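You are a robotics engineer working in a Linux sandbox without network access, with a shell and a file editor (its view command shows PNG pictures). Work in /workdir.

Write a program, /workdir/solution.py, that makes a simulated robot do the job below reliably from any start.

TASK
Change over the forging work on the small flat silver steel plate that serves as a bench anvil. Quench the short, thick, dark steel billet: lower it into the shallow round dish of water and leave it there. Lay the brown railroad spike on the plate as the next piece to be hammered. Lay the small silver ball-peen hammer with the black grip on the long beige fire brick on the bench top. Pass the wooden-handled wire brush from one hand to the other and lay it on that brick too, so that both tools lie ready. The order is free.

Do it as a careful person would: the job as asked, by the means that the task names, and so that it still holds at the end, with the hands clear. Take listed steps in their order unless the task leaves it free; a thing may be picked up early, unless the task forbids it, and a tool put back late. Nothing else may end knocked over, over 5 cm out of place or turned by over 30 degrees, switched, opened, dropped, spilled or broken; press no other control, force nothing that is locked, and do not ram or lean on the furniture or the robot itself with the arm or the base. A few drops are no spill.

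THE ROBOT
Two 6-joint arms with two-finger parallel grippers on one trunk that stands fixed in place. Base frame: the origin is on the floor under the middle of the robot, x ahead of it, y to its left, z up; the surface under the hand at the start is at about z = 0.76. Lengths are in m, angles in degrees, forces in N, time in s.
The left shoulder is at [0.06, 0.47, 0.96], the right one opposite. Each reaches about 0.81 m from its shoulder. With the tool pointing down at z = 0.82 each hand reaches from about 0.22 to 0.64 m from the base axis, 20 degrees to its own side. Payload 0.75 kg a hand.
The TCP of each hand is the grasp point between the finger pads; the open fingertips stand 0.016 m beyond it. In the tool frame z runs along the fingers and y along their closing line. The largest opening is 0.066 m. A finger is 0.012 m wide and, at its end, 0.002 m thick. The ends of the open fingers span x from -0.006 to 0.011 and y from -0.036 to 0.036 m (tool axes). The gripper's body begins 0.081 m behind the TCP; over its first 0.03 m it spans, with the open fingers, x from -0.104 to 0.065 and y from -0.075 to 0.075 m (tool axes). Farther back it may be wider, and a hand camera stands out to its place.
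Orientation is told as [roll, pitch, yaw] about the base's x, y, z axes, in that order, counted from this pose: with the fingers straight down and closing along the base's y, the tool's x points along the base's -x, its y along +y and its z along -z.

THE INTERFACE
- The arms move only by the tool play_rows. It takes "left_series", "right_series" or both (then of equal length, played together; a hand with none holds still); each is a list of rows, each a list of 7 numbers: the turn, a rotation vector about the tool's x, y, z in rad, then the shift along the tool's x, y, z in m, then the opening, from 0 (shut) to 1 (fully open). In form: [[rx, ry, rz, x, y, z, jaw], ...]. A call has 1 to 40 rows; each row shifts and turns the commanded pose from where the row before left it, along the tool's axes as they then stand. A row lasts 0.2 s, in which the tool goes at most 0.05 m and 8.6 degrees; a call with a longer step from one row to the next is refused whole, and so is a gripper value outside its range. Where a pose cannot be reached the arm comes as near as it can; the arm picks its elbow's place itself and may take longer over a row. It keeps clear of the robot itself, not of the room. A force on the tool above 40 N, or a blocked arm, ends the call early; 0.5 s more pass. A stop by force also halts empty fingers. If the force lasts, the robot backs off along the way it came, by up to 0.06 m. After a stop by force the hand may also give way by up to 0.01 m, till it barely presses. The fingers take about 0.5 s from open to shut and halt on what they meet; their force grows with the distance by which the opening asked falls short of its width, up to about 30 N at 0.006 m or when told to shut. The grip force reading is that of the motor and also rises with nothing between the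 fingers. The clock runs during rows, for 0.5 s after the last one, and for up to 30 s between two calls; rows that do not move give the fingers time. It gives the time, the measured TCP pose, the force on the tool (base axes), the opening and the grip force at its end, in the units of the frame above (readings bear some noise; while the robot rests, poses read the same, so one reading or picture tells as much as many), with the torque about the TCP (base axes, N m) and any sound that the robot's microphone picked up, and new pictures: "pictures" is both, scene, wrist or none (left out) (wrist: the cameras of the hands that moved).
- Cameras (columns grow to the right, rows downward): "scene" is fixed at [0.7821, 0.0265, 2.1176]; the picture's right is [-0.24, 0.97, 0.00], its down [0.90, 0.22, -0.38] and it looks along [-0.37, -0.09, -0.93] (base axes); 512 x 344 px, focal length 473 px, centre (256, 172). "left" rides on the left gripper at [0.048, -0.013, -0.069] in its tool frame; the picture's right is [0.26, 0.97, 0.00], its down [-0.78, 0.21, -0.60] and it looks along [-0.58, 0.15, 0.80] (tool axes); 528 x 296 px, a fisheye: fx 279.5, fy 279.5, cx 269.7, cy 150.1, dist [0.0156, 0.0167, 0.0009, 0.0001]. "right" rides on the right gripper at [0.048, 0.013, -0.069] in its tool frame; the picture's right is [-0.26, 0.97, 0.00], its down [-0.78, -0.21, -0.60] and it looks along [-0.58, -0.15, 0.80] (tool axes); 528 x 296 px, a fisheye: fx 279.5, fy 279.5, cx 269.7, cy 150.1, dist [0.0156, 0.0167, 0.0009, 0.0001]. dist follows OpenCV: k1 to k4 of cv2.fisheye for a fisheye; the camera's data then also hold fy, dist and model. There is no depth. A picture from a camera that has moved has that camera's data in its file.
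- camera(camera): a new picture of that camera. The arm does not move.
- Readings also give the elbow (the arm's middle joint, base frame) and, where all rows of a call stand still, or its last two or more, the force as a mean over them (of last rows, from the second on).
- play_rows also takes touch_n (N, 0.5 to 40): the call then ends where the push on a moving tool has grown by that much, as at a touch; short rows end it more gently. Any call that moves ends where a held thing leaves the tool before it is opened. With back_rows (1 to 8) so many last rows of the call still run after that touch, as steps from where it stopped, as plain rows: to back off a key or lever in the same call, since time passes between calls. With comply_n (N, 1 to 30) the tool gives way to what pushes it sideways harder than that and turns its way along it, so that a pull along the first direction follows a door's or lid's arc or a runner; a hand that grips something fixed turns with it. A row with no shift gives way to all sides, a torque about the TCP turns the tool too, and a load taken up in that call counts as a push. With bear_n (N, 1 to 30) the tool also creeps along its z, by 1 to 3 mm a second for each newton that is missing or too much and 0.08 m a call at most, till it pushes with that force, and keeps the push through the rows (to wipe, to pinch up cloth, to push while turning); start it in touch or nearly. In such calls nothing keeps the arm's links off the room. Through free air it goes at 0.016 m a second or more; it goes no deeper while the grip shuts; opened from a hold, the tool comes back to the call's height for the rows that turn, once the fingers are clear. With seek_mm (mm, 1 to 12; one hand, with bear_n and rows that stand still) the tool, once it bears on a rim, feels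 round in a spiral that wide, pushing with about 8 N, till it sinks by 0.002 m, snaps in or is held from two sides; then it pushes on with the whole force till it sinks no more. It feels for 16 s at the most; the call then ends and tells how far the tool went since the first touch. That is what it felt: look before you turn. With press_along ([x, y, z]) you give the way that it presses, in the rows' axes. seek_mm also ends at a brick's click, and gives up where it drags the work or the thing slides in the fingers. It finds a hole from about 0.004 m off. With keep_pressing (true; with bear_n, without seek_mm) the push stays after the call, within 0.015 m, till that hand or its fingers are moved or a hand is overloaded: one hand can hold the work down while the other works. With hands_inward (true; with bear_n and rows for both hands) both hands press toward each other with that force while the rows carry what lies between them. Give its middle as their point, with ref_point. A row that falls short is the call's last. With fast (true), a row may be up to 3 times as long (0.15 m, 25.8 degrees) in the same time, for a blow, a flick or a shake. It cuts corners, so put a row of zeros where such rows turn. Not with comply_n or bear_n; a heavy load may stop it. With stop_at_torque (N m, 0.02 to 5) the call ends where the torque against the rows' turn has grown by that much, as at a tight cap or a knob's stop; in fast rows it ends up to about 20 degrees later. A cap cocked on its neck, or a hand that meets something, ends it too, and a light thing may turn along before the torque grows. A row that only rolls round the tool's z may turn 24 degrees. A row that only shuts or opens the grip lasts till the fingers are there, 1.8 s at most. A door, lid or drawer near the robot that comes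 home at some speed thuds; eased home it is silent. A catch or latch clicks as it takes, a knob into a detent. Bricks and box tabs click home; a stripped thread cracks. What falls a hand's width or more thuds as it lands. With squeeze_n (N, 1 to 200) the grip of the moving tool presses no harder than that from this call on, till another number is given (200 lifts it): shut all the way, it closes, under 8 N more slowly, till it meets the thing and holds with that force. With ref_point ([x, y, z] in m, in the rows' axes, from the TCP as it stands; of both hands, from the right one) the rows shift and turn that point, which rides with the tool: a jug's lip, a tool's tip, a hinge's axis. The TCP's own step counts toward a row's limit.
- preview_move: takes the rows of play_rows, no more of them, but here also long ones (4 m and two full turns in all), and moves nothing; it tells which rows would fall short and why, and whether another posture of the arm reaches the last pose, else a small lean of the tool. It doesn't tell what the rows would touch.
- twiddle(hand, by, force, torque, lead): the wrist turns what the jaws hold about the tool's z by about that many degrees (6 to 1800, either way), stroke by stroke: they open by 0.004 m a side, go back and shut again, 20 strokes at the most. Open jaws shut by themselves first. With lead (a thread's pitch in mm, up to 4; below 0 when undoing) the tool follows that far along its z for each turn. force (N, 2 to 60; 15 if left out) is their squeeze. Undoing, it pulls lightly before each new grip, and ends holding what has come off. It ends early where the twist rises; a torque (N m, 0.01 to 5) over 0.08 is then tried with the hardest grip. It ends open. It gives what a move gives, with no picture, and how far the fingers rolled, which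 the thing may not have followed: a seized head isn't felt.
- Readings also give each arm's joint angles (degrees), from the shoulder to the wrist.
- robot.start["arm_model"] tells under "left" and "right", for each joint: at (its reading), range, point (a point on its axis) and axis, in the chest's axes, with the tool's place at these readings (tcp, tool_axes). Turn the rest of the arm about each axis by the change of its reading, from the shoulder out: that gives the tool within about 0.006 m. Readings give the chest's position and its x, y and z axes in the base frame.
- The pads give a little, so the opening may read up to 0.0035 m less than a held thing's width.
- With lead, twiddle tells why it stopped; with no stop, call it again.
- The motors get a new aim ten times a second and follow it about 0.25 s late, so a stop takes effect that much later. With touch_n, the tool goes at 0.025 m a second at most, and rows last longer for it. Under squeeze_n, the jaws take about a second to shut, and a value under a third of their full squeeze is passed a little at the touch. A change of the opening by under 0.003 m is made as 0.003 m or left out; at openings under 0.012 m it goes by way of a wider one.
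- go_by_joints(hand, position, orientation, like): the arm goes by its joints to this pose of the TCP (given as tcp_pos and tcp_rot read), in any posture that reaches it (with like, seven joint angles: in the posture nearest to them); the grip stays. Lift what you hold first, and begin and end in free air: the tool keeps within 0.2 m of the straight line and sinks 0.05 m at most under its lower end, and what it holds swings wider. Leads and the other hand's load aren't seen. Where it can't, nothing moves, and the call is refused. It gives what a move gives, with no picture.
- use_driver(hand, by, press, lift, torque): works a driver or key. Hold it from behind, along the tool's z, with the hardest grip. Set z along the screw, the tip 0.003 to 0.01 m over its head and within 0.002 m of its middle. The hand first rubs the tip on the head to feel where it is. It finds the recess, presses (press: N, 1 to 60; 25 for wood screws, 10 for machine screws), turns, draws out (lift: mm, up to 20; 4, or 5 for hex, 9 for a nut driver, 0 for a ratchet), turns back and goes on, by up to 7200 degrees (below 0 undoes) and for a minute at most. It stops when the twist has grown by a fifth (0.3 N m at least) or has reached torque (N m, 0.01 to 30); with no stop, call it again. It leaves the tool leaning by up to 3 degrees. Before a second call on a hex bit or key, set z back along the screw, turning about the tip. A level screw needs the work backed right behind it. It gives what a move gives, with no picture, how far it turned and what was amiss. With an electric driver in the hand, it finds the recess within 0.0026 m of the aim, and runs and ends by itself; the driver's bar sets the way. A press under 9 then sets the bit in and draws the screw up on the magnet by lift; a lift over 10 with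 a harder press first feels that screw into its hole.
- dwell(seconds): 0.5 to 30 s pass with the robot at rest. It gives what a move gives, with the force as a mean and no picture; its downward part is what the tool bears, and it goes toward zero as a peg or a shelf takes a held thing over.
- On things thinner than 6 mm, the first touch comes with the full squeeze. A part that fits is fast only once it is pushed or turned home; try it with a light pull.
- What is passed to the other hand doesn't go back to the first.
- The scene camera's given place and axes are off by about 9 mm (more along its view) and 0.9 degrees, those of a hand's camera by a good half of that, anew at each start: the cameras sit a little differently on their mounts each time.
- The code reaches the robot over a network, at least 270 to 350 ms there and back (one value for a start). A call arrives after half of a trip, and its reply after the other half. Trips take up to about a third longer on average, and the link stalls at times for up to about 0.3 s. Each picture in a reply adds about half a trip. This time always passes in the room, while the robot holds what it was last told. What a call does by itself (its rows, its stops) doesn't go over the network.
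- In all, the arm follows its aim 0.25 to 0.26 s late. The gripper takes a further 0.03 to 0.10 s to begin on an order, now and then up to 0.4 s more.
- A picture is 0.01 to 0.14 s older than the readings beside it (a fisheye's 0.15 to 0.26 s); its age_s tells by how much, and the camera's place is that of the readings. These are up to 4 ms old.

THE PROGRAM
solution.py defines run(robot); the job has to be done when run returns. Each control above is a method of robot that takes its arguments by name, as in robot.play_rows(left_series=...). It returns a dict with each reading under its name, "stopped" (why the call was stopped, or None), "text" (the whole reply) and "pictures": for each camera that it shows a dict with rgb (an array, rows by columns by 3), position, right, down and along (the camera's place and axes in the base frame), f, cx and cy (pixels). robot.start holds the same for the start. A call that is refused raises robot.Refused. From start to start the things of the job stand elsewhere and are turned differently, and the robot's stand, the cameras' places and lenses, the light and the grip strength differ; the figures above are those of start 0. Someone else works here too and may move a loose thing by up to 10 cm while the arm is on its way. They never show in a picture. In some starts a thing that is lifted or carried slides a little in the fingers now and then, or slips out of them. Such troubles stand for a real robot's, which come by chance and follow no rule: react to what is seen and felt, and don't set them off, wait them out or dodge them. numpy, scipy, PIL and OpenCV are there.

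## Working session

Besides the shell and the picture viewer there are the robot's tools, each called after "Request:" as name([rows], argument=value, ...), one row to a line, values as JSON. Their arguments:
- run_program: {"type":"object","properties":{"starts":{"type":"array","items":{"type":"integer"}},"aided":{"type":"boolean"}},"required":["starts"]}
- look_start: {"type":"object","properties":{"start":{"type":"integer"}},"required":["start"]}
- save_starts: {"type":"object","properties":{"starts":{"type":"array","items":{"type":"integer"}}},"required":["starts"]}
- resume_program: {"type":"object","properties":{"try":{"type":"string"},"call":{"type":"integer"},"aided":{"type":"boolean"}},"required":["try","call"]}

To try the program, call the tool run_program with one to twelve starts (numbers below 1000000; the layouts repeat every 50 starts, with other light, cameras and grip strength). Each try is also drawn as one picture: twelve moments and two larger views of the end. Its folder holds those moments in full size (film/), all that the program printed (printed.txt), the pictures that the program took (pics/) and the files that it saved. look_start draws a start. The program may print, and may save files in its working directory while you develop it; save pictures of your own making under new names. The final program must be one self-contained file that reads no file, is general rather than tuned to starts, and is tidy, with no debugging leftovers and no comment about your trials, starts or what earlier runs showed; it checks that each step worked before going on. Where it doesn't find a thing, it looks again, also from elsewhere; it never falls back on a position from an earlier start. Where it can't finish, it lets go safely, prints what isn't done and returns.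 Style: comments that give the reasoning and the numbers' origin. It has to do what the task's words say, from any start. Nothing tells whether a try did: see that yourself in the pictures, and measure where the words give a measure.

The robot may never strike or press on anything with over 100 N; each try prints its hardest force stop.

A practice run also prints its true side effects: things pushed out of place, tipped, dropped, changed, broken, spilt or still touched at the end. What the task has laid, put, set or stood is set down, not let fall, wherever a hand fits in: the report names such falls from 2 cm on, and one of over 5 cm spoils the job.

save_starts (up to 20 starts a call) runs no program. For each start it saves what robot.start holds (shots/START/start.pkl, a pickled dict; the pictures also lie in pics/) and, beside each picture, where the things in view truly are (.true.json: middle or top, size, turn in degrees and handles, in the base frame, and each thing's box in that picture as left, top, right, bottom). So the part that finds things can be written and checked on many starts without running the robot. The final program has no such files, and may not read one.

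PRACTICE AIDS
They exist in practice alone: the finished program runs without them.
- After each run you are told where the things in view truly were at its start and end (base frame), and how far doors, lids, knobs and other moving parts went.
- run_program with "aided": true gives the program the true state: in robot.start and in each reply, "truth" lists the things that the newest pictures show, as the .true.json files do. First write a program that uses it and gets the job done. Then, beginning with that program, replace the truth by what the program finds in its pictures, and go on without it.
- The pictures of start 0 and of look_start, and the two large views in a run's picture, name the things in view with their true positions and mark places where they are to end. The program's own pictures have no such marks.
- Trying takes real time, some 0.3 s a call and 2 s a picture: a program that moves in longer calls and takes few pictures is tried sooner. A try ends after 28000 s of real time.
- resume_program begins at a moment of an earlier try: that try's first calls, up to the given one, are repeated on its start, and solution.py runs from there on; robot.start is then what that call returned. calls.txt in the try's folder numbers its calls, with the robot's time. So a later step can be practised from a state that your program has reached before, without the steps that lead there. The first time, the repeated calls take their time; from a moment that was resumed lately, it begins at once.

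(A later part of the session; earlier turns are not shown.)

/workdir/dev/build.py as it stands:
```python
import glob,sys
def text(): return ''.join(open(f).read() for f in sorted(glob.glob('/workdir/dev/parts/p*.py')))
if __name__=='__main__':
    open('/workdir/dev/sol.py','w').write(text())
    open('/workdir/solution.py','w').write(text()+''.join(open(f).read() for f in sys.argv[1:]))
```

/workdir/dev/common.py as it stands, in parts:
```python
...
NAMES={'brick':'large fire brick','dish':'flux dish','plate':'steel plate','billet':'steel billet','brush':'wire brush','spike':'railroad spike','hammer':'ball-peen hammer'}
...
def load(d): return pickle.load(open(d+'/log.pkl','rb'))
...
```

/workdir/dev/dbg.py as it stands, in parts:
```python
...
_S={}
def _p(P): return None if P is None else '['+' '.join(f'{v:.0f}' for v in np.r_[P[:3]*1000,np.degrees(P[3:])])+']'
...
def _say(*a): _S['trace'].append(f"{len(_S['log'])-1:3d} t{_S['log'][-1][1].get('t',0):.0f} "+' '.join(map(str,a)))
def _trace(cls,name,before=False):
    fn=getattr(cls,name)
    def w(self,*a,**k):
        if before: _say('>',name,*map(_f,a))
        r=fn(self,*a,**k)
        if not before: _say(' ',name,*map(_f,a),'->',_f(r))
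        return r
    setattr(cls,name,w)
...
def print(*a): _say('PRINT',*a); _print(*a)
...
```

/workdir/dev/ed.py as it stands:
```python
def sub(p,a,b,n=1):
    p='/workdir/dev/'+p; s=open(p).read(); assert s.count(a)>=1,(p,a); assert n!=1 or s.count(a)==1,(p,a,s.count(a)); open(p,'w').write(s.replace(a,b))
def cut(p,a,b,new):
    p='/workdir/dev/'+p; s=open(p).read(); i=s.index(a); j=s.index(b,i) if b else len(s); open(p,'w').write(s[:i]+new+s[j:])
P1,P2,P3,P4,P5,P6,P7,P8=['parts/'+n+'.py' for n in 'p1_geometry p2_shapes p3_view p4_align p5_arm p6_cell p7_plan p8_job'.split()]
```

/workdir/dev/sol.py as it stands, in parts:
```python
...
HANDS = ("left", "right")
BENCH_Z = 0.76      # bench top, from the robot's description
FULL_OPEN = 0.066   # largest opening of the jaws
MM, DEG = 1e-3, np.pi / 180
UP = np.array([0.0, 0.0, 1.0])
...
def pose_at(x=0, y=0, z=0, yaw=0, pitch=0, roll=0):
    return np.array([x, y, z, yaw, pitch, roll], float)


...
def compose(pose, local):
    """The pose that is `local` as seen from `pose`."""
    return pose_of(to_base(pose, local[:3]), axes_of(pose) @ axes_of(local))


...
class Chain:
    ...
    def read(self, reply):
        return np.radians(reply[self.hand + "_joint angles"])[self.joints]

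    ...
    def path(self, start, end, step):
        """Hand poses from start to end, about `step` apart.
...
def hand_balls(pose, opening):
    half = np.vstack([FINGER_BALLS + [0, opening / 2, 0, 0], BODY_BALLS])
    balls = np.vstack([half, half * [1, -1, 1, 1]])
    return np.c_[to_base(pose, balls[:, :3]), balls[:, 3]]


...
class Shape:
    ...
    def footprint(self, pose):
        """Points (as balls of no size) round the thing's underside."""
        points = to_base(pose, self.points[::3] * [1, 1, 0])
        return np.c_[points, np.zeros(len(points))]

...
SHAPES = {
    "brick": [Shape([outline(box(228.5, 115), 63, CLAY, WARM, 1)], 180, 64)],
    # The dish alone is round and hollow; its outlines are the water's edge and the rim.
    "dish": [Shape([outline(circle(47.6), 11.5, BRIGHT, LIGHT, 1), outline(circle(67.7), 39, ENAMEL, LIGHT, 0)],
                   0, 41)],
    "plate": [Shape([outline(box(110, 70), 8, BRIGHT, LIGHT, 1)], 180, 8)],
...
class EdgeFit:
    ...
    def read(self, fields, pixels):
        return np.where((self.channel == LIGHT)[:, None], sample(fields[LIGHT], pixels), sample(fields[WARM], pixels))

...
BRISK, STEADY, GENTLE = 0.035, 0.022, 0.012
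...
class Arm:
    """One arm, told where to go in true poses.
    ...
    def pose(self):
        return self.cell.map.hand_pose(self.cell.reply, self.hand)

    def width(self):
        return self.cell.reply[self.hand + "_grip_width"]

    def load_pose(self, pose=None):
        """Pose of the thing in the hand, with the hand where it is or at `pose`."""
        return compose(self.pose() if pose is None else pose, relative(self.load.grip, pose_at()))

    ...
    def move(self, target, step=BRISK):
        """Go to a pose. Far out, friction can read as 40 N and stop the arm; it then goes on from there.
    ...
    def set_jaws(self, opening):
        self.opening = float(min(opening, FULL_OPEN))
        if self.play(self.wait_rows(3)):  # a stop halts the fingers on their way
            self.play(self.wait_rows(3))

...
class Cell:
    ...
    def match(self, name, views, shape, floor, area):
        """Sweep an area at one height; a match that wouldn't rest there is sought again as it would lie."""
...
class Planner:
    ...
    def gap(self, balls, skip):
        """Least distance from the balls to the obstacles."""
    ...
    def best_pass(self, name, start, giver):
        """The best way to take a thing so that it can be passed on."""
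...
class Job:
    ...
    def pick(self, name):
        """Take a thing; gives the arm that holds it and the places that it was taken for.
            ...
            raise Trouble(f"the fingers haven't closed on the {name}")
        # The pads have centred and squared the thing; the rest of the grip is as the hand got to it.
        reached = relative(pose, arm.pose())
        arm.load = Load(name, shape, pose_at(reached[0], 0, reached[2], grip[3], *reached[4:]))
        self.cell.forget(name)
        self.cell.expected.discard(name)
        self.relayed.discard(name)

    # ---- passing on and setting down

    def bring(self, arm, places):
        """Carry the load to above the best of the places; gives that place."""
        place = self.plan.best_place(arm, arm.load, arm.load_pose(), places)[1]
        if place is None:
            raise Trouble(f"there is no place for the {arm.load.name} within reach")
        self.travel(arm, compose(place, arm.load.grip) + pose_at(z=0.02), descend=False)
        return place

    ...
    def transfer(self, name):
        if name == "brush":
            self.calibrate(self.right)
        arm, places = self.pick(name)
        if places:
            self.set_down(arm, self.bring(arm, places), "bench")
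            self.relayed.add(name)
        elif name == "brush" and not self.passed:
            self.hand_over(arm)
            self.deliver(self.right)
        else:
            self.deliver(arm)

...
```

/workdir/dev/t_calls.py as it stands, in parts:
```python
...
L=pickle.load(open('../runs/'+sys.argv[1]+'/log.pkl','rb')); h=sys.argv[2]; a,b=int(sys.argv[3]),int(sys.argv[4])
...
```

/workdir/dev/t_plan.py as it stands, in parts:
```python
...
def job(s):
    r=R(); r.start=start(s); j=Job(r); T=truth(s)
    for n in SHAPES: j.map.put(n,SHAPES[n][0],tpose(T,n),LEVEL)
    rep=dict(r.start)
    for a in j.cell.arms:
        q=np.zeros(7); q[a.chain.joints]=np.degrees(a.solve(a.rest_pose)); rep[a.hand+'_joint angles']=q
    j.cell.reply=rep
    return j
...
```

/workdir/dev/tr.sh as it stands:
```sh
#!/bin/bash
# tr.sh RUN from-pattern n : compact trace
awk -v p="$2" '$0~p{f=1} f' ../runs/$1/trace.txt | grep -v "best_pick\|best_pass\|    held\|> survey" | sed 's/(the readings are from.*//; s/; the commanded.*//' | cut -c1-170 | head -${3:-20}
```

Request:
run_program(starts=[71,76,77,78,79,81,82,83,84,85,86,87], aided=true)

```text
start 71: the program ran to its end; ended at 848 s after 272 calls; force stops 0; side effects: none; picture: runs/025_start71/film.png
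truly, at the start (base frame, m): steel billet middle [0.42, 0.02, 0.779], turned -90.0 degrees; flux dish middle [0.39, 0.285, 0.781], turned 78.0 degrees; railroad spike middle [0.33, -0.04, 0.768], turned -91.0 degrees; steel plate middle [0.42, 0.02, 0.764], turned -90.0 degrees; ball-peen hammer middle [0.31, -0.294, 0.77], turned -90.0 degrees; large fire brick middle [0.543, -0.232, 0.792], turned -71.0 degrees; wire brush middle [0.27, 0.15, 0.78], turned -90.0 degrees; right bench drawer middle [0.378, -0.32, 0.644], slid to 0.0 (shut 0.0, open 0.33)
truly, at the end (base frame, m): flux dish middle [0.391, 0.283, 0.781], turned 78.0 degrees; railroad spike middle [0.43, 0.02, 0.776], turned -90.0 degrees; steel plate middle [0.42, 0.02, 0.764], turned -90.0 degrees; ball-peen hammer middle [0.521, -0.27, 0.833], turned -72.0 degrees; large fire brick middle [0.543, -0.232, 0.792], turned -71.0 degrees
truly, parts that move: right bench drawer slides from 0 (shut) to 330 (open) mm: 0 at the start, 0 to 0 on the way, 0 at the end; wrench jaw slides from -12 (shut) to 30 (open) mm: -0 at the start, -0 to -0 on the way, -0 at the end; wrench nut turns from -1080 (shut) to 2700 (open) degrees: -0 at the start, -0 to -0 on the way, -0 at the end; box jaw tongs rein turns from -7 (shut) to 28 (open) degrees: -0.1 at the start, -0.1 to -0.1 on the way, -0.1 at the end; left bench drawer slides from 0 (shut) to 330 (open) mm: 0 at the start, 0 to 0 on the way, 0 at the end; igniter button slides from 0 (shut) to 8 (open) mm: -0 at the start, -0 to -0 on the way, -0 at the end; forge door turns from 0 (shut) to 100 (open) degrees: 0 at the start, 0 to 0 on the way, 0 at the end; grinder switch turns from -22 (shut) to 22 (open) degrees: -22 at the start, -22 to -22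 on the way, -22 at the end
Trouble: the brush has slipped out of the left hand.
Trouble: the brush isn't to be seen.
Trouble: the brush isn't to be seen.
Trouble: the brush isn't to be seen.
Trouble: the brush isn't to be seen.
Trouble: the brush isn't to be seen.
Trouble: the brush isn't to be seen.
Not done: the brush isn't seen to lie on the brick.

start 76: the program ran to its end; ended at 389 s after 184 calls; force stops 0; side effects: none; picture: runs/025_start76/film.png
truly, at the start (base frame, m): steel billet middle [0.42, -0.03, 0.779], turned -90.0 degrees; flux dish middle [0.456, 0.129, 0.781], turned 158.0 degrees; railroad spike middle [0.3, -0.13, 0.768], turned 9.0 degrees; steel plate middle [0.42, -0.03, 0.764], turned -90.0 degrees; ball-peen hammer middle [0.31, -0.344, 0.77], turned -90.0 degrees; large fire brick middle [0.446, -0.362, 0.792], turned -89.0 degrees; wire brush middle [0.305, 0.164, 0.78], turned -80.0 degrees; pipe wrench middle [0.728, 0.115, 0.773], turned -90.0 degrees
truly, at the end (base frame, m): steel billet middle [0.458, 0.125, 0.775], turned -74.0 degrees; flux dish middle [0.458, 0.126, 0.781], turned 158.0 degrees; railroad spike middle [0.414, -0.033, 0.776], turned 90.0 degrees; steel plate middle [0.42, -0.03, 0.764], turned -90.0 degrees; ball-peen hammer middle [0.418, -0.39, 0.833], turned -90.0 degrees; large fire brick middle [0.446, -0.362, 0.792], turned -89.0 degrees; wire brush middle [0.48, -0.339, 0.844], turned -89.0 degrees
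truly, parts that move: right bench drawer slides from 0 (shut) to 330 (open) mm: 0 at the start, 0 to 0 on the way, 0 at the end; wrench jaw slides from -12 (shut) to 30 (open) mm: -0 at the start, -0 to -0 on the way, -0 at the end; wrench nut turns from -1080 (shut) to 2700 (open) degrees: -0 at the start, -0 to -0 on the way, -0 at the end; left bench drawer slides from 0 (shut) to 330 (open) mm: 0 at the start, 0 to 0 on the way, 0 at the end; grinding wheel turns from 0 (shut) to 360 (open) degrees: 0 at the start, 0 to 0 on the way, 0 at the end; box jaw tongs rein turns from -7 (shut) to 28 (open) degrees: -0.1 at the start, -0.1 to -0.1 on the way, -0.1 at the end
Trouble: the brush has slipped out of the left hand.

start 77: the program ran to its end; ended at 411 s after 176 calls; force stops 0; side effects: none; picture: runs/025_start77/film.png
truly, at the start (base frame, m): steel billet middle [0.47, 0.02, 0.779], turned -90.0 degrees; flux dish middle [0.485, 0.272, 0.781], turned 132.0 degrees; railroad spike middle [0.391, 0.01, 0.768], turned -92.0 degrees; steel plate middle [0.47, 0.02, 0.764], turned -90.0 degrees; ball-peen hammer middle [0.36, -0.294, 0.77], turned -90.0 degrees; large fire brick middle [0.546, -0.178, 0.792], turned -16.0 degrees; wire brush middle [0.307, 0.14, 0.78], turned 100.0 degrees
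truly, at the end (base frame, m): flux dish middle [0.488, 0.27, 0.781], turned 133.0 degrees; railroad spike middle [0.483, 0.023, 0.776], turned -89.0 degrees; steel plate middle [0.47, 0.02, 0.764], turned -90.0 degrees; ball-peen hammer middle [0.566, -0.22, 0.833], turned -17.0 degrees; large fire brick middle [0.546, -0.178, 0.792], turned -16.0 degrees; wire brush middle [0.537, -0.141, 0.842], turned -16.0 degrees
truly, parts that move: right bench drawer slides from 0 (shut) to 330 (open) mm: 0 at the start, 0 to 0 on the way, 0 at the end; wrench jaw slides from -12 (shut) to 30 (open) mm: -0 at the start, -0 to -0 on the way, -0 at the end; wrench nut turns from -1080 (shut) to 2700 (open) degrees: -0 at the start, -0 to -0 on the way, -0 at the end; box jaw tongs rein turns from -7 (shut) to 28 (open) degrees: -0.1 at the start, -0.1 to -0.1 on the way, -0.1 at the end; left bench drawer slides from 0 (shut) to 330 (open) mm: 0 at the start, 0 to 0 on the way, 0 at the end
Trouble: the brush has slipped out of the left hand.

start 78: the program ran to its end; ended at 385 s after 178 calls; force stops 0; side effects: none; picture: runs/025_start78/film.png
truly, at the start (base frame, m): steel billet middle [0.42, 0.02, 0.779], turned -90.0 degrees; flux dish middle [0.45, 0.233, 0.781], turned 0.0 degrees; railroad spike middle [0.336, -0.041, 0.768], turned -102.0 degrees; steel plate middle [0.42, 0.02, 0.764], turned -90.0 degrees; ball-peen hammer middle [0.31, -0.294, 0.77], turned -90.0 degrees; large fire brick middle [0.511, -0.333, 0.792], turned 116.0 degrees; wire brush middle [0.314, 0.193, 0.78], turned -88.0 degrees; right bench drawer middle [0.378, -0.32, 0.644], slid to 0.0 (shut 0.0, open 0.33)
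truly, at the end (base frame, m): flux dish middle [0.454, 0.228, 0.781], turned 1.0 degrees; railroad spike middle [0.43, 0.02, 0.776], turned -90.0 degrees; steel plate middle [0.42, 0.02, 0.764], turned -90.0 degrees; ball-peen hammer middle [0.497, -0.369, 0.833], turned -66.0 degrees; large fire brick middle [0.511, -0.333, 0.792], turned 116.0 degrees; wire brush middle [0.53, -0.302, 0.838], turned -58.0 degrees
truly, parts that move: right bench drawer slides from 0 (shut) to 330 (open) mm: 0 at the start, 0 to 0 on the way, 0 at the end; wrench jaw slides from -12 (shut) to 30 (open) mm: -0 at the start, -0 to -0 on the way, -0 at the end; wrench nut turns from -1080 (shut) to 2700 (open) degrees: -0 at the start, -0 to -0 on the way, -0 at the end; left bench drawer slides from 0 (shut) to 330 (open) mm: 0 at the start, 0 to 0 on the way, 0 at the end; grinder switch turns from -22 (shut) to 22 (open) degrees: -22 at the start, -22 to -22 on the way, -22 at the end; grinding wheel turns from 0 (shut) to 360 (open) degrees: 0 at the start, 0 to 0 on the way, 0 at the end; box jaw tongs rein turns from -7 (shut) to 28 (open) degrees: -0.1 at the start, -0.1 to -0.1 on the way, -0.1 at the end
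Trouble: the brush has slipped out of the left hand.
Trouble: the spike has slipped out of the left hand.

start 79: the program ran to its end; ended at 808 s after 372 calls; force stops 2, the hardest at 43 N; side effects: brush is still touched; brush was dropped, not set down; wire brush was let fall 8 cm into its place; picture: runs/025_start79/film.png
truly, at the start (base frame, m): steel billet middle [0.42, -0.03, 0.779], turned -90.0 degrees; flux dish middle [0.496, 0.233, 0.781], turned -89.0 degrees; railroad spike middle [0.345, -0.124, 0.768], turned 179.0 degrees; steel plate middle [0.42, -0.03, 0.764], turned -90.0 degrees; ball-peen hammer middle [0.31, -0.344, 0.77], turned -90.0 degrees; large fire brick middle [0.558, -0.284, 0.792], turned -13.0 degrees; wire brush middle [0.303, 0.178, 0.78], turned 123.0 degrees; pipe wrench middle [0.728, 0.115, 0.773], turned -90.0 degrees; left bench drawer middle [0.378, 0.41, 0.644], slid to 0.0 (shut 0.0, open 0.33)
truly, at the end (base frame, m): flux dish middle [0.501, 0.229, 0.781], turned -89.0 degrees; railroad spike middle [0.432, -0.021, 0.776], turned -91.0 degrees; steel plate middle [0.42, -0.03, 0.764], turned -90.0 degrees; ball-peen hammer middle [0.545, -0.243, 0.833], turned 166.0 degrees; large fire brick middle [0.558, -0.284, 0.792], turned -13.0 degrees; wire brush middle [0.28, 0.128, 0.807], turned 166.0 degrees
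truly, parts that move: left bench drawer slides from 0 (shut) to 330 (open) mm: 0 at the start, 0 to 0 on the way, 0 at the end; right bench drawer slides from 0 (shut) to 330 (open) mm: 0 at the start, 0 to 0 on the way, 0 at the end; wrench jaw slides from -12 (shut) to 30 (open) mm: -0 at the start, -0 to -0 on the way, -0 at the end; wrench nut turns from -1080 (shut) to 2700 (open) degrees: -0 at the start, -0 to -0 on the way, -0 at the end; box jaw tongs rein turns from -7 (shut) to 28 (open) degrees: -0.1 at the start, -0.1 to -0.1 on the way, -0.1 at the end; forge door turns from 0 (shut) to 100 (open) degrees: 0 at the start, 0 to 0 on the way, 0 at the end; igniter button slides from 0 (shut) to 8 (open) mm: -0 at the start, -0 to -0 on the way, -0 at the end
Trouble: the brush has slipped out of the left hand.
Trouble: the fingers haven't closed on the brush.
Trouble: the fingers haven't closed on the brush.
Trouble: the brush doesn't lie still.
Trouble: the fingers haven't closed on the brush.
Trouble: the fingers haven't closed on the brush.
Trouble: the fingers haven't closed on the brush.
Not done: the brush isn't seen to lie on the brick.

start 81: the program ran to its end; ended at 440 s after 192 calls; force stops 0; side effects: none; picture: runs/025_start81/film.png
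truly, at the start (base frame, m): steel billet middle [0.42, -0.03, 0.779], turned -90.0 degrees; flux dish middle [0.415, 0.141, 0.781], turned 59.0 degrees; railroad spike middle [0.323, -0.058, 0.768], turned -78.0 degrees; steel plate middle [0.42, -0.03, 0.764], turned -90.0 degrees; ball-peen hammer middle [0.31, -0.344, 0.77], turned -90.0 degrees; large fire brick middle [0.504, -0.336, 0.792], turned -152.0 degrees; wire brush middle [0.258, 0.053, 0.78], turned 90.0 degrees; right bench drawer middle [0.378, -0.37, 0.644], slid to 0.0 (shut 0.0, open 0.33)
truly, at the end (base frame, m): steel billet middle [0.416, 0.138, 0.775], turned -105.0 degrees; flux dish middle [0.417, 0.139, 0.781], turned 59.0 degrees; railroad spike middle [0.435, -0.018, 0.776], turned -90.0 degrees; steel plate middle [0.42, -0.03, 0.764], turned -90.0 degrees; ball-peen hammer middle [0.467, -0.319, 0.833], turned -153.0 degrees; large fire brick middle [0.504, -0.336, 0.792], turned -152.0 degrees; wire brush middle [0.509, -0.375, 0.844], turned 27.0 degrees
truly, parts that move: right bench drawer slides from 0 (shut) to 330 (open) mm: 0 at the start, 0 to 0 on the way, 0 at the end; wrench jaw slides from -12 (shut) to 30 (open) mm: -0 at the start, -0 to -0 on the way, -0 at the end; wrench nut turns from -1080 (shut) to 2700 (open) degrees: -0 at the start, -0 to -0 on the way, -0 at the end; box jaw tongs rein turns from -7 (shut) to 28 (open) degrees: -0.1 at the start, -0.1 to -0.1 on the way, -0.1 at the end; left bench drawer slides from 0 (shut) to 330 (open) mm: 0 at the start, 0 to 0 on the way, 0 at the end
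Trouble: the brush has slipped out of the left hand.

start 82: the program ran to its end; ended at 390 s after 169 calls; force stops 1, the hardest at 40 N; side effects: none; picture: runs/025_start82/film.png
truly, at the start (base frame, m): steel billet middle [0.42, 0.07, 0.779], turned -90.0 degrees; flux dish middle [0.478, 0.374, 0.781], turned -7.0 degrees; railroad spike middle [0.285, 0.029, 0.768], turned 66.0 degrees; steel plate middle [0.42, 0.07, 0.764], turned -90.0 degrees; ball-peen hammer middle [0.31, -0.244, 0.77], turned -90.0 degrees; large fire brick middle [0.511, -0.283, 0.792], turned 103.0 degrees; wire brush middle [0.284, 0.288, 0.78], turned -116.0 degrees; right bench drawer middle [0.378, -0.27, 0.644], slid to 0.0 (shut 0.0, open 0.33); wrench jaw middle [0.738, 0.032, 0.777], slid to -0.0 (shut -0.012, open 0.03)
truly, at the end (base frame, m): flux dish middle [0.485, 0.369, 0.781], turned -7.0 degrees; railroad spike middle [0.417, 0.058, 0.776], turned 90.0 degrees; steel plate middle [0.42, 0.07, 0.764], turned -90.0 degrees; ball-peen hammer middle [0.487, -0.319, 0.833], turned -79.0 degrees; large fire brick middle [0.511, -0.283, 0.792], turned 103.0 degrees; wire brush middle [0.532, -0.259, 0.844], turned -77.0 degrees
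truly, parts that move: right bench drawer slides from 0 (shut) to 330 (open) mm: 0 at the start, 0 to 0 on the way, 0 at the end; wrench jaw slides from -12 (shut) to 30 (open) mm: -0 at the start, -0 to -0 on the way, -0 at the end; wrench nut turns from -1080 (shut) to 2700 (open) degrees: -0 at the start, -0 to -0 on the way, -0 at the end; left bench drawer slides from 0 (shut) to 330 (open) mm: 0 at the start, 0 to 0 on the way, 0 at the end; grinder switch turns from -22 (shut) to 22 (open) degrees: -22 at the start, -22 to -22 on the way, -22 at the end; box jaw tongs rein turns from -7 (shut) to 28 (open) degrees: -0.1 at the start, -0.1 to -0.1 on the way, -0.1 at the end; igniter button slides from 0 (shut) to 8 (open) mm: -0 at the start, -0 to -0 on the way, -0 at the end; forge door turns from 0 (shut) to 100 (open) degrees: 0 at the start, 0 to 0 on the way, 0 at the end
Trouble: the brush has slipped out of the left hand.

start 83: the program ran to its end; ended at 760 s after 236 calls; force stops 0; side effects: brush on the floor; brush was dropped, not set down; picture: runs/025_start83/film.png
truly, at the start (base frame, m): steel billet middle [0.42, 0.02, 0.779], turned -90.0 degrees; flux dish middle [0.511, 0.202, 0.781], turned 44.0 degrees; railroad spike middle [0.334, -0.003, 0.768], turned 104.0 degrees; steel plate middle [0.42, 0.02, 0.764], turned -90.0 degrees; ball-peen hammer middle [0.31, -0.294, 0.77], turned -90.0 degrees; large fire brick middle [0.513, -0.27, 0.792], turned 84.0 degrees; wire brush middle [0.249, 0.192, 0.78], turned 88.0 degrees; pipe wrench middle [0.728, 0.165, 0.773], turned -90.0 degrees
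truly, at the end (base frame, m): flux dish middle [0.514, 0.199, 0.781], turned 45.0 degrees; railroad spike middle [0.417, 0.008, 0.776], turned 90.0 degrees; steel plate middle [0.42, 0.02, 0.764], turned -90.0 degrees; ball-peen hammer middle [0.482, -0.289, 0.833], turned -97.0 degrees; large fire brick middle [0.513, -0.27, 0.792], turned 84.0 degrees; wire brush middle [0.015, 0.267, 0.052], turned 130.0 degrees
truly, parts that move: right bench drawer slides from 0 (shut) to 330 (open) mm: 0 at the start, 0 to 0 on the way, 0 at the end; wrench jaw slides from -12 (shut) to 30 (open) mm: -0 at the start, -0 to -0 on the way, -0 at the end; wrench nut turns from -1080 (shut) to 2700 (open) degrees: -0 at the start, -0 to -0 on the way, -0 at the end; box jaw tongs rein turns from -7 (shut) to 28 (open) degrees: -0.1 at the start, -0.1 to -0.1 on the way, -0.1 at the end; left bench drawer slides from 0 (shut) to 330 (open) mm: 0 at the start, 0 to 0 on the way, 0 at the end; igniter button slides from 0 (shut) to 8 (open) mm: -0 at the start, -0 to -0 on the way, -0 at the end; forge door turns from 0 (shut) to 100 (open) degrees: 0 at the start, 0 to 0 on the way, 0 at the end; gas cock turns from 0 (shut) to 90 (open) degrees: -0 at the start, -0 to -0 on the way, -0 at the end
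Trouble: the brush has slipped out of the left hand.
Trouble: the brush isn't to be seen.
Trouble: the brush isn't to be seen.
Trouble: the brush isn't to be seen.
Trouble: the brush isn't to be seen.
Trouble: the brush isn't to be seen.
Trouble: the brush isn't to be seen.
Not done: the brush isn't seen to lie on the brick.

start 84: the program ran to its end; ended at 394 s after 180 calls; force stops 0; side effects: none; picture: runs/025_start84/film.png
truly, at the start (base frame, m): steel billet middle [0.42, -0.03, 0.779], turned -90.0 degrees; flux dish middle [0.509, 0.232, 0.781], turned -153.0 degrees; railroad spike middle [0.304, -0.096, 0.768], turned -104.0 degrees; steel plate middle [0.42, -0.03, 0.764], turned -90.0 degrees; ball-peen hammer middle [0.31, -0.344, 0.77], turned -90.0 degrees; large fire brick middle [0.554, -0.26, 0.792], turned 137.0 degrees; wire brush middle [0.25, 0.186, 0.78], turned 84.0 degrees; left bench drawer middle [0.378, 0.41, 0.644], slid to 0.0 (shut 0.0, open 0.33); pipe wrench middle [0.728, 0.115, 0.773], turned -90.0 degrees; right bench drawer middle [0.378, -0.37, 0.644], slid to 0.0 (shut 0.0, open 0.33)
truly, at the end (base frame, m): steel billet middle [0.512, 0.229, 0.775], turned -59.0 degrees; flux dish middle [0.512, 0.23, 0.781], turned -153.0 degrees; railroad spike middle [0.43, -0.02, 0.776], turned -90.0 degrees; steel plate middle [0.42, -0.03, 0.764], turned -90.0 degrees; ball-peen hammer middle [0.556, -0.304, 0.833], turned -44.0 degrees; large fire brick middle [0.554, -0.26, 0.792], turned 137.0 degrees; wire brush middle [0.566, -0.223, 0.838], turned -50.0 degrees
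truly, parts that move: left bench drawer slides from 0 (shut) to 330 (open) mm: 0 at the start, 0 to 0 on the way, 0 at the end; right bench drawer slides from 0 (shut) to 330 (open) mm: 0 at the start, 0 to 0 on the way, 0 at the end; wrench jaw slides from -12 (shut) to 30 (open) mm: -0 at the start, -0 to -0 on the way, -0 at the end; wrench nut turns from -1080 (shut) to 2700 (open) degrees: -0 at the start, -0 to -0 on the way, -0 at the end; box jaw tongs rein turns from -7 (shut) to 28 (open) degrees: -0.1 at the start, -0.1 to -0.1 on the way, -0.1 at the end; igniter button slides from 0 (shut) to 8 (open) mm: -0 at the start, -0 to -0 on the way, -0 at the end; forge door turns from 0 (shut) to 100 (open) degrees: 0 at the start, 0 to 0 on the way, 0 at the end
Trouble: the brush has slipped out of the left hand.

start 85: the program ran to its end; ended at 708 s after 231 calls; force stops 0; side effects: brush was dropped, not set down; picture: runs/025_start85/film.png
truly, at the start (base frame, m): steel billet middle [0.42, 0.07, 0.779], turned -90.0 degrees; flux dish middle [0.46, 0.284, 0.781], turned 106.0 degrees; railroad spike middle [0.275, -0.014, 0.768], turned 68.0 degrees; steel plate middle [0.42, 0.07, 0.764], turned -90.0 degrees; ball-peen hammer middle [0.31, -0.244, 0.77], turned -90.0 degrees; large fire brick middle [0.545, -0.295, 0.792], turned -52.0 degrees; wire brush middle [0.263, 0.232, 0.78], turned 102.0 degrees; pipe wrench middle [0.728, 0.215, 0.773], turned -90.0 degrees; wrench nut middle [0.753, 0.085, 0.777], turned to -0.0 degrees (shut -1080.0, open 2700.0); wrench jaw middle [0.738, 0.032, 0.777], slid to -0.0 (shut -0.012, open 0.03)
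truly, at the end (base frame, m): flux dish middle [0.462, 0.283, 0.781], turned 106.0 degrees; railroad spike middle [0.417, 0.061, 0.776], turned 90.0 degrees; steel plate middle [0.42, 0.07, 0.764], turned -90.0 degrees; ball-peen hammer middle [0.543, -0.334, 0.833], turned -53.0 degrees; large fire brick middle [0.545, -0.295, 0.792], turned -52.0 degrees
truly, parts that move: wrench nut turns from -1080 (shut) to 2700 (open) degrees: -0 at the start, -0 to -0 on the way, -0 at the end; wrench jaw slides from -12 (shut) to 30 (open) mm: -0 at the start, -0 to -0 on the way, -0 at the end; right bench drawer slides from 0 (shut) to 330 (open) mm: 0 at the start, 0 to 0 on the way, 0 at the end; grinding wheel turns from 0 (shut) to 360 (open) degrees: 0 at the start, 0 to 0 on the way, 0 at the end; left bench drawer slides from 0 (shut) to 330 (open) mm: 0 at the start, 0 to 0 on the way, 0 at the end; forge door turns from 0 (shut) to 100 (open) degrees: 0 at the start, 0 to 0 on the way, 0 at the end; igniter button slides from 0 (shut) to 8 (open) mm: -0 at the start, -0 to -0 on the way, -0 at the end; box jaw tongs rein turns from -7 (shut) to 28 (open) degrees: -0.1 at the start, -0.1 to -0.1 on the way, -0.1 at the end
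Trouble: the brush has slipped out of the left hand.
Trouble: the brush isn't to be seen.
Trouble: the brush isn't to be seen.
Trouble: the brush isn't to be seen.
Trouble: the brush isn't to be seen.
Trouble: the brush isn't to be seen.
Trouble: the brush isn't to be seen.
Not done: the brush isn't seen to lie on the brick.

start 86: the program ran to its end; ended at 314 s after 152 calls; force stops 0; side effects: none; picture: runs/025_start86/film.png
truly, at the start (base frame, m): steel billet middle [0.42, 0.07, 0.779], turned -90.0 degrees; flux dish middle [0.422, 0.321, 0.781], turned -104.0 degrees; railroad spike middle [0.337, 0.049, 0.768], turned -90.0 degrees; steel plate middle [0.42, 0.07, 0.764], turned -90.0 degrees; ball-peen hammer middle [0.31, -0.244, 0.77], turned -90.0 degrees; large fire brick middle [0.492, -0.288, 0.792], turned -132.0 degrees; wire brush middle [0.268, 0.101, 0.78], turned -89.0 degrees; pipe wrench middle [0.728, 0.215, 0.773], turned -90.0 degrees; right bench drawer middle [0.378, -0.27, 0.644], slid to 0.0 (shut 0.0, open 0.33); wrench nut middle [0.753, 0.085, 0.777], turned to -0.0 degrees (shut -1080.0, open 2700.0)
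truly, at the end (base frame, m): flux dish middle [0.424, 0.319, 0.781], turned -104.0 degrees; railroad spike middle [0.43, 0.071, 0.776], turned -90.0 degrees; steel plate middle [0.42, 0.07, 0.764], turned -90.0 degrees; ball-peen hammer middle [0.451, -0.287, 0.833], turned -133.0 degrees; large fire brick middle [0.492, -0.288, 0.792], turned -132.0 degrees; wire brush middle [0.536, -0.287, 0.844], turned -131.0 degrees
truly, parts that move: right bench drawer slides from 0 (shut) to 330 (open) mm: 0 at the start, 0 to 0 on the way, 0 at the end; wrench nut turns from -1080 (shut) to 2700 (open) degrees: -0 at the start, -0 to -0 on the way, -0 at the end; wrench jaw slides from -12 (shut) to 30 (open) mm: -0 at the start, -0 to -0 on the way, -0 at the end; grinding wheel turns from 0 (shut) to 360 (open) degrees: 0 at the start, 0 to 0 on the way, 0 at the end; grinder switch turns from -22 (shut) to 22 (open) degrees: -22 at the start, -22 to -22 on the way, -22 at the end; box jaw tongs rein turns from -7 (shut) to 28 (open) degrees: -0.1 at the start, -0.1 to -0.1 on the way, -0.1 at the end; left bench drawer slides from 0 (shut) to 330 (open) mm: 0 at the start, 0 to 0 on the way, 0 at the end
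Trouble: the brush has slipped out of the left hand.

start 87: the program ran to its end; ended at 379 s after 173 calls; force stops 0; side effects: none; picture: runs/025_start87/film.png
truly, at the start (base frame, m): steel billet middle [0.47, -0.08, 0.779], turned -90.0 degrees; flux dish middle [0.573, 0.156, 0.781], turned -116.0 degrees; railroad spike middle [0.387, -0.101, 0.768], turned -90.0 degrees; steel plate middle [0.47, -0.08, 0.764], turned -90.0 degrees; ball-peen hammer middle [0.36, -0.394, 0.77], turned -90.0 degrees; large fire brick middle [0.588, -0.251, 0.792], turned -19.0 degrees; wire brush middle [0.313, 0.069, 0.78], turned 78.0 degrees; right bench drawer middle [0.428, -0.42, 0.644], slid to 0.0 (shut 0.0, open 0.33)
truly, at the end (base frame, m): steel billet middle [0.576, 0.152, 0.775], turned -30.0 degrees; flux dish middle [0.577, 0.153, 0.781], turned -117.0 degrees; railroad spike middle [0.481, -0.07, 0.776], turned -92.0 degrees; steel plate middle [0.467, -0.081, 0.764], turned -91.0 degrees; ball-peen hammer middle [0.605, -0.295, 0.833], turned -20.0 degrees; large fire brick middle [0.588, -0.251, 0.792], turned -19.0 degrees; wire brush middle [0.586, -0.216, 0.838], turned -17.0 degrees; steel lid middle [0.355, 0.575, 1.113], turned -90.0 degrees
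truly, parts that move: right bench drawer slides from 0 (shut) to 330 (open) mm: 0 at the start, 0 to 0 on the way, 0 at the end; wrench jaw slides from -12 (shut) to 30 (open) mm: -0 at the start, -0 to -0 on the way, -0 at the end; wrench nut turns from -1080 (shut) to 2700 (open) degrees: -0 at the start, -0 to -0 on the way, -0 at the end; box jaw tongs rein turns from -7 (shut) to 28 (open) degrees: -0.1 at the start, -0.1 to -0.1 on the way, -0.1 at the end; left bench drawer slides from 0 (shut) to 330 (open) mm: 0 at the start, 0 to 0 on the way, 0 at the end; forge door turns from 0 (shut) to 100 (open) degrees: 0 at the start, 0 to 0 on the way, 0 at the end
Trouble: the brush has slipped out of the left hand.
```

```bash
cd /workdir/dev && for s in 71 83 85 79; do echo == $s; grep -m1 DROPS ../runs/025_start$s/trace.txt; ./tr.sh 025_start$s "choose brush" 9; done; echo == 78; ./tr.sh 025_start78 "choose spike" 30; cat t_calls.py
```

```text
== 71
  0 t0 DROPS {'brush': ('carry', 0.93, 'left')}
 33 t0   choose brush -> (Way(5.6,left,[15 0 37 0 35 0],[360 7 806 -90 -0 0]),None)
 47 t0   still brush (left) False found 0.13 rival 0.35 share 0.62 [273 141 760 -90 -0 -0] [284 23 760 -92 -0 -0]
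 51 t0   still brush (scene) False found 0.43 rival 0.74 share 1.00 [273 141 760 -90 -0 -0] [286 77 760 -90 -0 -0]
 51 t0   search brush (scene) True shape0 [287 77 760 -90 0 0] last 0.72
 51 t0   choose brush -> (Way(5.7,left,[15 0 37 0 35 0],[360 7 806 -90 -0 0]),None)
 57 t0 > grasp left brush [15 0 37 0 35 0]
 59 t123 > hand_over left
 62 t129 FORCED DROP brush [355 9 825 -90 1 1]
 63 t131 SOUND thud
== 83
  0 t0 DROPS {'brush': ('lift', 0.96, 'left')}
 31 t0   choose brush -> (Way(3.5,left,[85 0 37 0 -26 0],[360 -67 806 90 -0 0]),None)
 43 t0 > grasp left brush [85 0 37 0 -26 0]
 45 t99 > hand_over left
 46 t102 FORCED DROP brush [238 193 811 88 1 2]
 47 t104 SOUND thud, thud
 48 t105 PRINT Trouble: the brush has slipped out of the left hand.
 52 t0   search brush (scene) False last 0.00
 52 t0 > look_for brush [240 193 812 88 1 2]
 54 t0   search brush (left) False last -0.07
== 85
  0 t0 DROPS {'brush': ('lift', 0.75, 'left')}
 32 t0   choose brush -> (Way(5.6,left,[85 0 36 0 -14 0],[360 -67 798 90 -0 0]),None)
 46 t0   still brush (left) False found 0.08 rival 0.10 share 0.38 [264 234 760 101 -0 -0] [277 182 760 101 -0 -0]
 50 t0   choose brush -> (Way(5.2,left,[85 0 36 0 -14 0],[360 -67 798 90 -0 0]),None)
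 56 t133 > grasp left brush [85 0 36 0 -14 0]
 58 t137 > hand_over left
 59 t140 FORCED DROP brush [255 241 810 102 1 2]
 60 t142 SOUND thud
 61 t144 PRINT Trouble: the brush has slipped out of the left hand.
 65 t0   search brush (scene) False last -0.00
== 79
  0 t0 DROPS {'brush': ('carry', 0.31, 'left')}
 32 t0   choose brush -> (Way(3.3,left,[15 0 37 180 -26 0],[360 67 798 -90 -0 0]),None)
 44 t0   still brush (left) False found 0.11 rival 0.15 share 0.46 [304 176 760 122 -0 0] [289 200 760 122 -0 0]
 48 t0   choose brush -> (Way(3.3,left,[15 0 37 180 -26 0],[360 67 798 -90 -0 0]),None)
 53 t117 > grasp left brush [15 0 37 180 -26 0]
 55 t121 > hand_over left
 58 t130 FORCED DROP brush [277 137 875 168 -0 0]
 60 t133 PRINT Trouble: the brush has slipped out of the left hand.
 64 t0   search brush (scene) True shape0 [261 142 760 167 0 0] last -0.02
 64 t0 > look_for brush [260 141 760 169 0 0]
== 78
131 t0   choose spike -> (Way(0.2,left,[10 0 21 0 20 0],[420 26 768 -89 -0 0]),None)
137 t0 > grasp left spike [10 0 21 0 20 0]
139 t313 > deliver left
144 t0   still plate (left,scene) False found 0.12 rival 0.18 share 0.41 [420 20 760 91 -0 -0] [417 -52 760 86 -0 -0]
144 t0   stand_off left [0.4 0.  0.8] -> [320 160 812 -88 20 -0]
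147 t328 STOP stopped in row 9 (left hand): the held thing left the tool
147 t328 PRINT Trouble: the spike has slipped out of the left hand.
151 t0   search spike (scene) True shape0 [410 60 768 -100 0 0] last 0.39
151 t0 > look_for spike [410 61 768 -99 -0 0]
153 t0   search spike (left) True shape0 [410 59 768 -100 0 0] last 0.53
153 t0 > transfer spike
153 t0   choose spike -> (Way(0.2,left,[10 0 21 0 20 0],[420 26 768 -90 -0 0]),None)
159 t0 > grasp left spike [10 0 21 0 20 0]
161 t356 > deliver left
167 t0 > set_down left [420 26 768 -90 0 0] plate
172 t373   land 0.79 -> 0.000234
178 t0 cpu 40 wall 604 MB 249
from replay import *
import sys
L=pickle.load(open('../runs/'+sys.argv[1]+'/log.pkl','rb')); h=sys.argv[2]; a,b=int(sys.argv[3]),int(sys.argv[4])
k=max(i for i in range(b+1) if L[i][1].get('state') is not None)
c=cell_at(L,k)
np.set_printoptions(suppress=True,precision=1,linewidth=200)
for i in range(a,b+1):
    q=L[i][1]
    if L[i][0]!='play_rows' or h+'_series' not in q['args']: continue
    P=c.map.hand_pose(q,h); G=q['goal'][h]
    rows=np.array(q['args'][h+'_series'])
    T=[(t['centre'],t['yaw'],t['tilt'],t['foot_top_z']) for t in q.get('truth',[]) if len(sys.argv)>5 and sys.argv[5] in t['name']]
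    print(i,'P',np.round(P[:3]*1000),np.round(P[3:]/DEG),'miss',(G-P)[:3]*1000,'F',q[h+'_wrist_force'],'w',q[h+'_grip_width'],q[h+'_grasp_force'],'rows',len(rows),*T,(q.get('stopped') or '')[:60])
```

View /workdir/runs/025_start71/film.png

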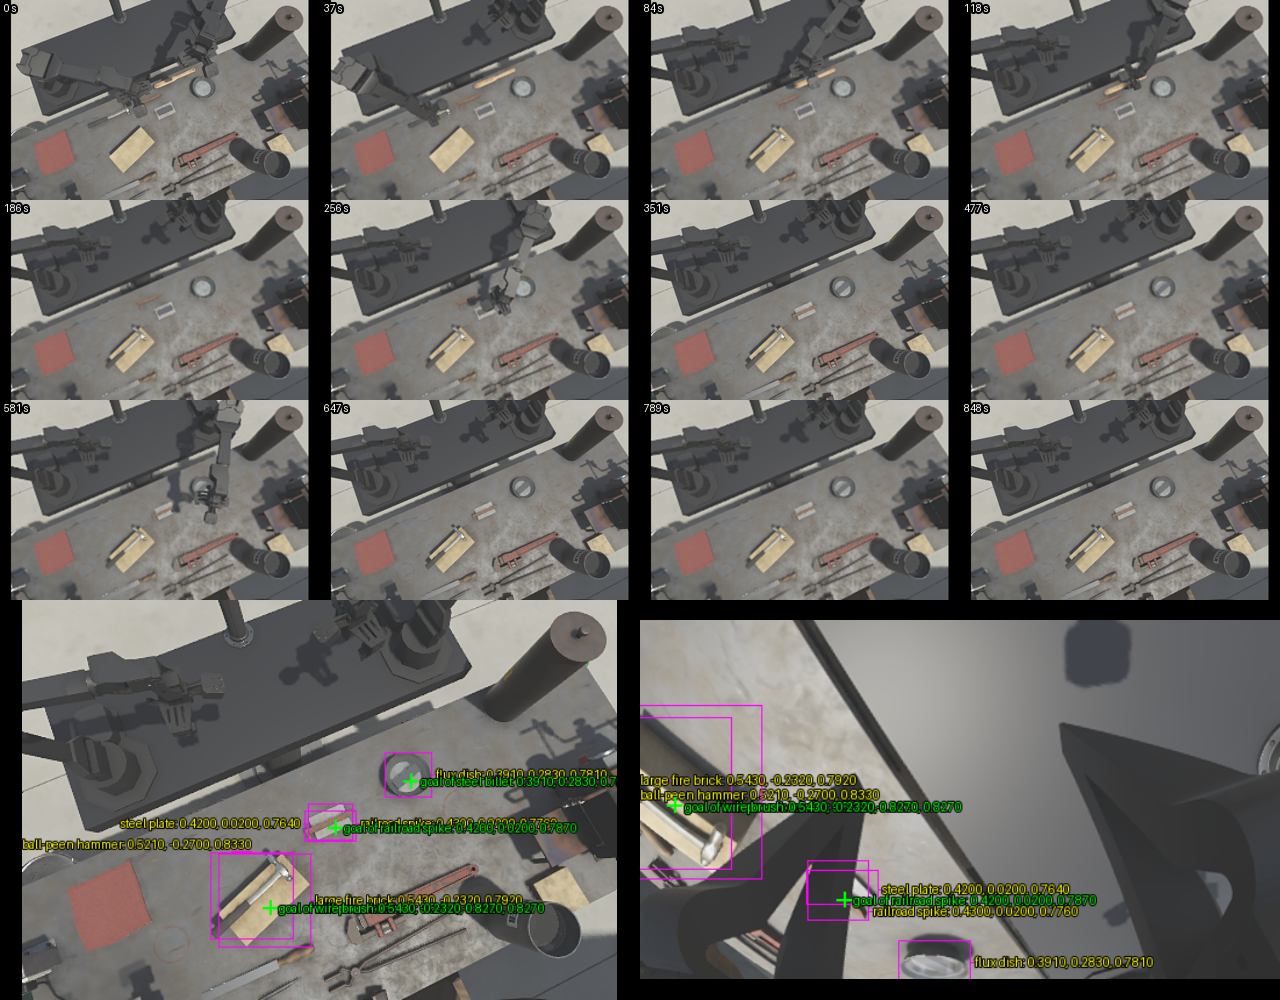

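```bash
cd /workdir/dev && python3 t_calls.py 025_start78 left 136 148 spike; cat > t_slips.py <<'EOF'
from replay import *
import re,os
for d in sorted(glob.glob('../runs/0*')):
    if not os.path.exists(d+'/trace.txt'): continue
    tr=open(d+'/trace.txt').read().split('\n')
    for k,l in enumerate(tr):
        m=re.match(r'\s*(\d+) t\d+ PRINT.*the (\w+) (has )?slipped.*(left|right)',l)
        if m and not any('FORCED' in x for x in tr[max(0,k-5):k]):
            i=int(m[1]); L=load(d); nm=NAMES[m[2]]; h=m[4]
            def T(rng):
                for j in rng:
                    t=[t for t in L[j][1].get('truth') or [] if t['name']==nm]
                    if t: return j,np.round(np.array(t[0]['centre'])*1000),t[0]['yaw'],t[0]['tilt']
            g=max(int(x.split()[0]) for x in tr[:k] if '> grasp' in x)
            j0=max(j for j in range(g,i) if L[j][0]=='play_rows' and h+'_series' in L[j][1]['args'] and L[j-1][1].get(h+'_grip_width',1)>L[j][1][h+'_grip_width']+.005)
            p0=np.array(L[j0][1][h+'_tcp_pos']); p1=np.array(L[i][1][h+'_tcp_pos'])
            print(d[8:],m[2],h,'hand moved',np.round((p1-p0)*1000),'before',T(range(g,0,-1)),'after',T(range(i+1,len(L))),(L[i][1]['stopped'] or '')[:20],len(L[i][1]['args'][h+'_series']))
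EOF
timeout 500 python3 t_slips.py
```

```text
136 P [327. -50. 799.] [-102.   20.    0.] miss [0.7 0.9 1.2] F [-1.2, 2.2, 4.5] w 0.0336 0.0 rows 4 ([0.335, -0.042, 0.768], -103.0, 0, [0.76, 0.776]) 
138 P [326. -51. 781.] [-102.   20.   -0.] miss [1.3 1.3 0.4] F [-3.7, 4.3, 4.3] w 0.0336 0.0 rows 6 ([0.335, -0.042, 0.768], -103.0, 0, [0.76, 0.776]) 
139 P [327. -51. 781.] [-102.   20.   -0.] miss [0.3 1.2 0.2] F [0.3, -0.1, 7.0] w 0.0156 27.8 rows 3 ([0.334, -0.041, 0.768], -103.0, 0, [0.76, 0.776]) 
140 P [322. -44. 783.] [-102.   18.   -2.] miss [ 5.6 -5.5 29. ] F [4.1, -6.7, -10.9] w 0.0156 27.5 rows 5 ([0.329, -0.034, 0.77], -103.0, 2, [0.76, 0.78]) 
141 P [326. -47. 805.] [-101.   19.   -1.] miss [ 1.7 -2.6  6.6] F [0.1, -1.4, -12.4] w 0.0156 28.6 rows 4 ([0.333, -0.037, 0.793], -102.0, 1, [0.784, 0.802]) 
142 P [417.  13. 811.] [-89.  20.  -1.] miss [2.9 1.3 0.7] F [17.4, -19.8, -9.9] w 0.0156 27.9 rows 7 ([0.423, 0.025, 0.797], -90.0, 1, [0.788, 0.806]) 
145 P [320. 155. 826.] [-88.  21.  -0.] miss [ -0.4   4.7 -13.8] F [11.5, -12.0, -9.3] w 0.0156 27.9 rows 11 ([0.326, 0.167, 0.803], -88.0, 2, [0.792, 0.814]) 
147 P [420.  16. 838.] [-89.  23.   1.] miss [  0.2  -1.2 -25.7] F [4.1, -5.4, 0.5] w 0.0 21.5 rows 11 ([0.417, 0.057, 0.776], -99.0, 0, [0.768, 0.784]) stopped in row 9 (left hand): the held thing left the tool; 
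148 P [420.  16. 838.] [-89.  23.   1.] miss [ 0.3  0.4 -0.2] F [5.0, -6.2, 0.5] w 0.018 0.0 rows 3 ([0.417, 0.057, 0.776], -99.0, 0, [0.768, 0.784]) 
012_start4 brush left hand moved [  29. -147.   60.] before (69, array([370.,  77., 780.]), 90.0, 0) after (75, array([407., -40., 781.]), 91.0, 13) stopped in row 9 (le 14
016_start19 brush left hand moved [-3.  3. 22.] before (57, array([270., 100., 780.]), -90.0, 0) after (61, array([269.,  97., 780.]), -90.0, 0) stopped in row 5 (le 5
016_start31 brush left hand moved [ 0.  2. 32.] before (43, array([258.,  53., 780.]), 90.0, 0) after (50, array([253.,  64., 780.]), 90.0, 0) stopped in row 6 (le 6
016_start62 brush left hand moved [-5.  8. 39.] before (46, array([316., 307., 780.]), -40.0, 0) after (51, array([312., 328., 774.]), -42.0, 83) stopped in row 7 (le 7
020_start12 brush left hand moved [ 1.  1. 63.] before (60, array([316., 307., 780.]), -40.0, 0) after (65, array([322., 275., 774.]), -28.0, 83) stopped in row 4 (le 4
020_start30 brush left hand moved [-6. 10. 59.] before (44, array([267., 150., 780.]), 89.0, 0) after (49, array([257., 163., 780.]), 88.0, 0) stopped in row 6 (le 9
020_start31 brush left hand moved [ 1.  8. 70.] before (43, array([258.,  53., 780.]), 90.0, 0) after (50, array([288.,  77., 778.]), 82.0, 178) stopped in row 9 (le 9
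024_start56 brush left hand moved [-6.  9. 36.] before (45, array([270., 200., 780.]), -90.0, 0) after (49, array([259., 211., 780.]), -81.0, 0) stopped in row 7 (le 7
024_start74 spike left hand moved [-0. -1.  2.] before (128, array([292., -11., 768.]), -37.0, 0) after (135, array([289.,   0., 768.]), -36.0, 0) stopped in row 2 (le 3
025_start78 spike left hand moved [  99. -141.   11.] before (137, array([335., -42., 768.]), -103.0, 0) after (148, array([417.,  57., 776.]), -99.0, 0) stopped in row 9 (le 11
025_start82 brush left hand moved [-5.  6. 39.] before (55, array([284., 288., 780.]), -116.0, 0) after (59, array([279., 291., 780.]), -118.0, 0) stopped in row 6 (le 7
```

```bash
cd /workdir/dev && cat > edit17.py <<'EOF'
from ed import *
sub(P8,'''    # ---- passing on and setting down
''','''    def draw_in(self, arm):
        """Lift a load slanting away from the bench's front edge, as far as there is room: no load belongs over it."""
        name, shape, _ = arm.load
        balls = np.vstack([shape.footprint(arm.load_pose()), hand_balls(arm.pose(), arm.width())])
        inward = min(BENCH_X + 0.09 - arm.load_pose()[0], self.plan.gap(balls, [name]))
        if inward > 10 * MM:
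            arm.move(arm.goal + pose_at(x=inward, z=0.03), GENTLE)

    # ---- passing on and setting down
''')
sub(P8,'''        arm, places = self.pick(name)
        if places:''','''        arm, places = self.pick(name)
        if name == "brush":  # the others are heavy: they would be dragged, and they don't bounce
            self.draw_in(arm)
        if places:''')
sub(P1,'''BENCH_Z = 0.76      # bench top, from the robot's description
''','''BENCH_Z = 0.76      # bench top, from the robot's description
BENCH_X = 0.22      # its front edge, measured in pictures
''')
EOF
python3 edit17.py
cat > drop3.py <<'EOF'

_mv=Arm.move
def _move(self,target,step=BRISK):
    if self.load and self.load.name=='brush' and 'dropped' not in _S and self.load_pose(target)[2]>BENCH_Z+.04:
        _S['dropped']=1
        path=self.chain.path(self.goal,target,.005)
        lateral=np.linalg.norm((target-self.goal)[:2])>.04
        _mv(self,path[int((.2 if lateral else 1)*(len(path)-1))],step)
        _say('FORCED DROP',self.load.name,_p(self.load_pose()))
        self.set_jaws(self.width()+.008); self.set_jaws(0)
        _say('DROP DID NOT EMPTY THE HAND')
    return _mv(self,target,step)
Arm.move=_move
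_trace(Job,'draw_in',True)
EOF
cat > t_inward.py <<'EOF'
from t_plan import *
for s in range(40):
    j=job(s); sh=SHAPES['brush'][0]; p=j.map['brush']
    if p[0]>.3: continue
    w=j.plan.best_pass('brush',p,j.left)
    balls=np.vstack([sh.footprint(p),hand_balls(compose(p,w.grip),.028)])
    print(s,round(p[0]*1000),round(j.plan.gap(balls,['brush'])*1000),round(j.plan.gap(sh.footprint(p),['brush'])*1000),end=' | ')
EOF
timeout 400 python3 t_inward.py
```

```text
0 293 30 32 | 1 270 20 24 | 2 270 20 35 | 3 270 16 16 | 5 286 29 59 | 6 270 16 16 | 8 270 20 64 | 9 287 20 20 | 10 260 12 47 | 11 264 15 42 | 13 270 20 36 | 15 270 15 15 | 16 249 8 59 | 17 265 30 65 | 18 283 40 40 | 19 270 20 80 | 20 270 20 36 | 21 270 20 34 | 22 288 66 71 | 24 299 30 46 | 25 254 12 60 | 30 267 21 54 | 31 258 14 27 | 32 284 43 43 | 33 249 11 41 | 34 250 18 50 | 35 263 22 33 | 36 268 17 33 | 38 254 19 56 | 
```

```bash
cd /workdir/dev && cat > edit18.py <<'EOF'
from ed import *
cut(P8,'''        name, shape, _ = arm.load
        balls = np.vstack([shape.footprint''','''        if inward > 10''','''        (name, shape, _), pose = arm.load, arm.load_pose()
        inward = min(BENCH_X + 0.09 - pose[0], self.plan.gap(shape.footprint(pose), [name]))
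''')
EOF
python3 edit18.py && python3 build.py dbg.py drop3.py
```

```text
(no output)
```

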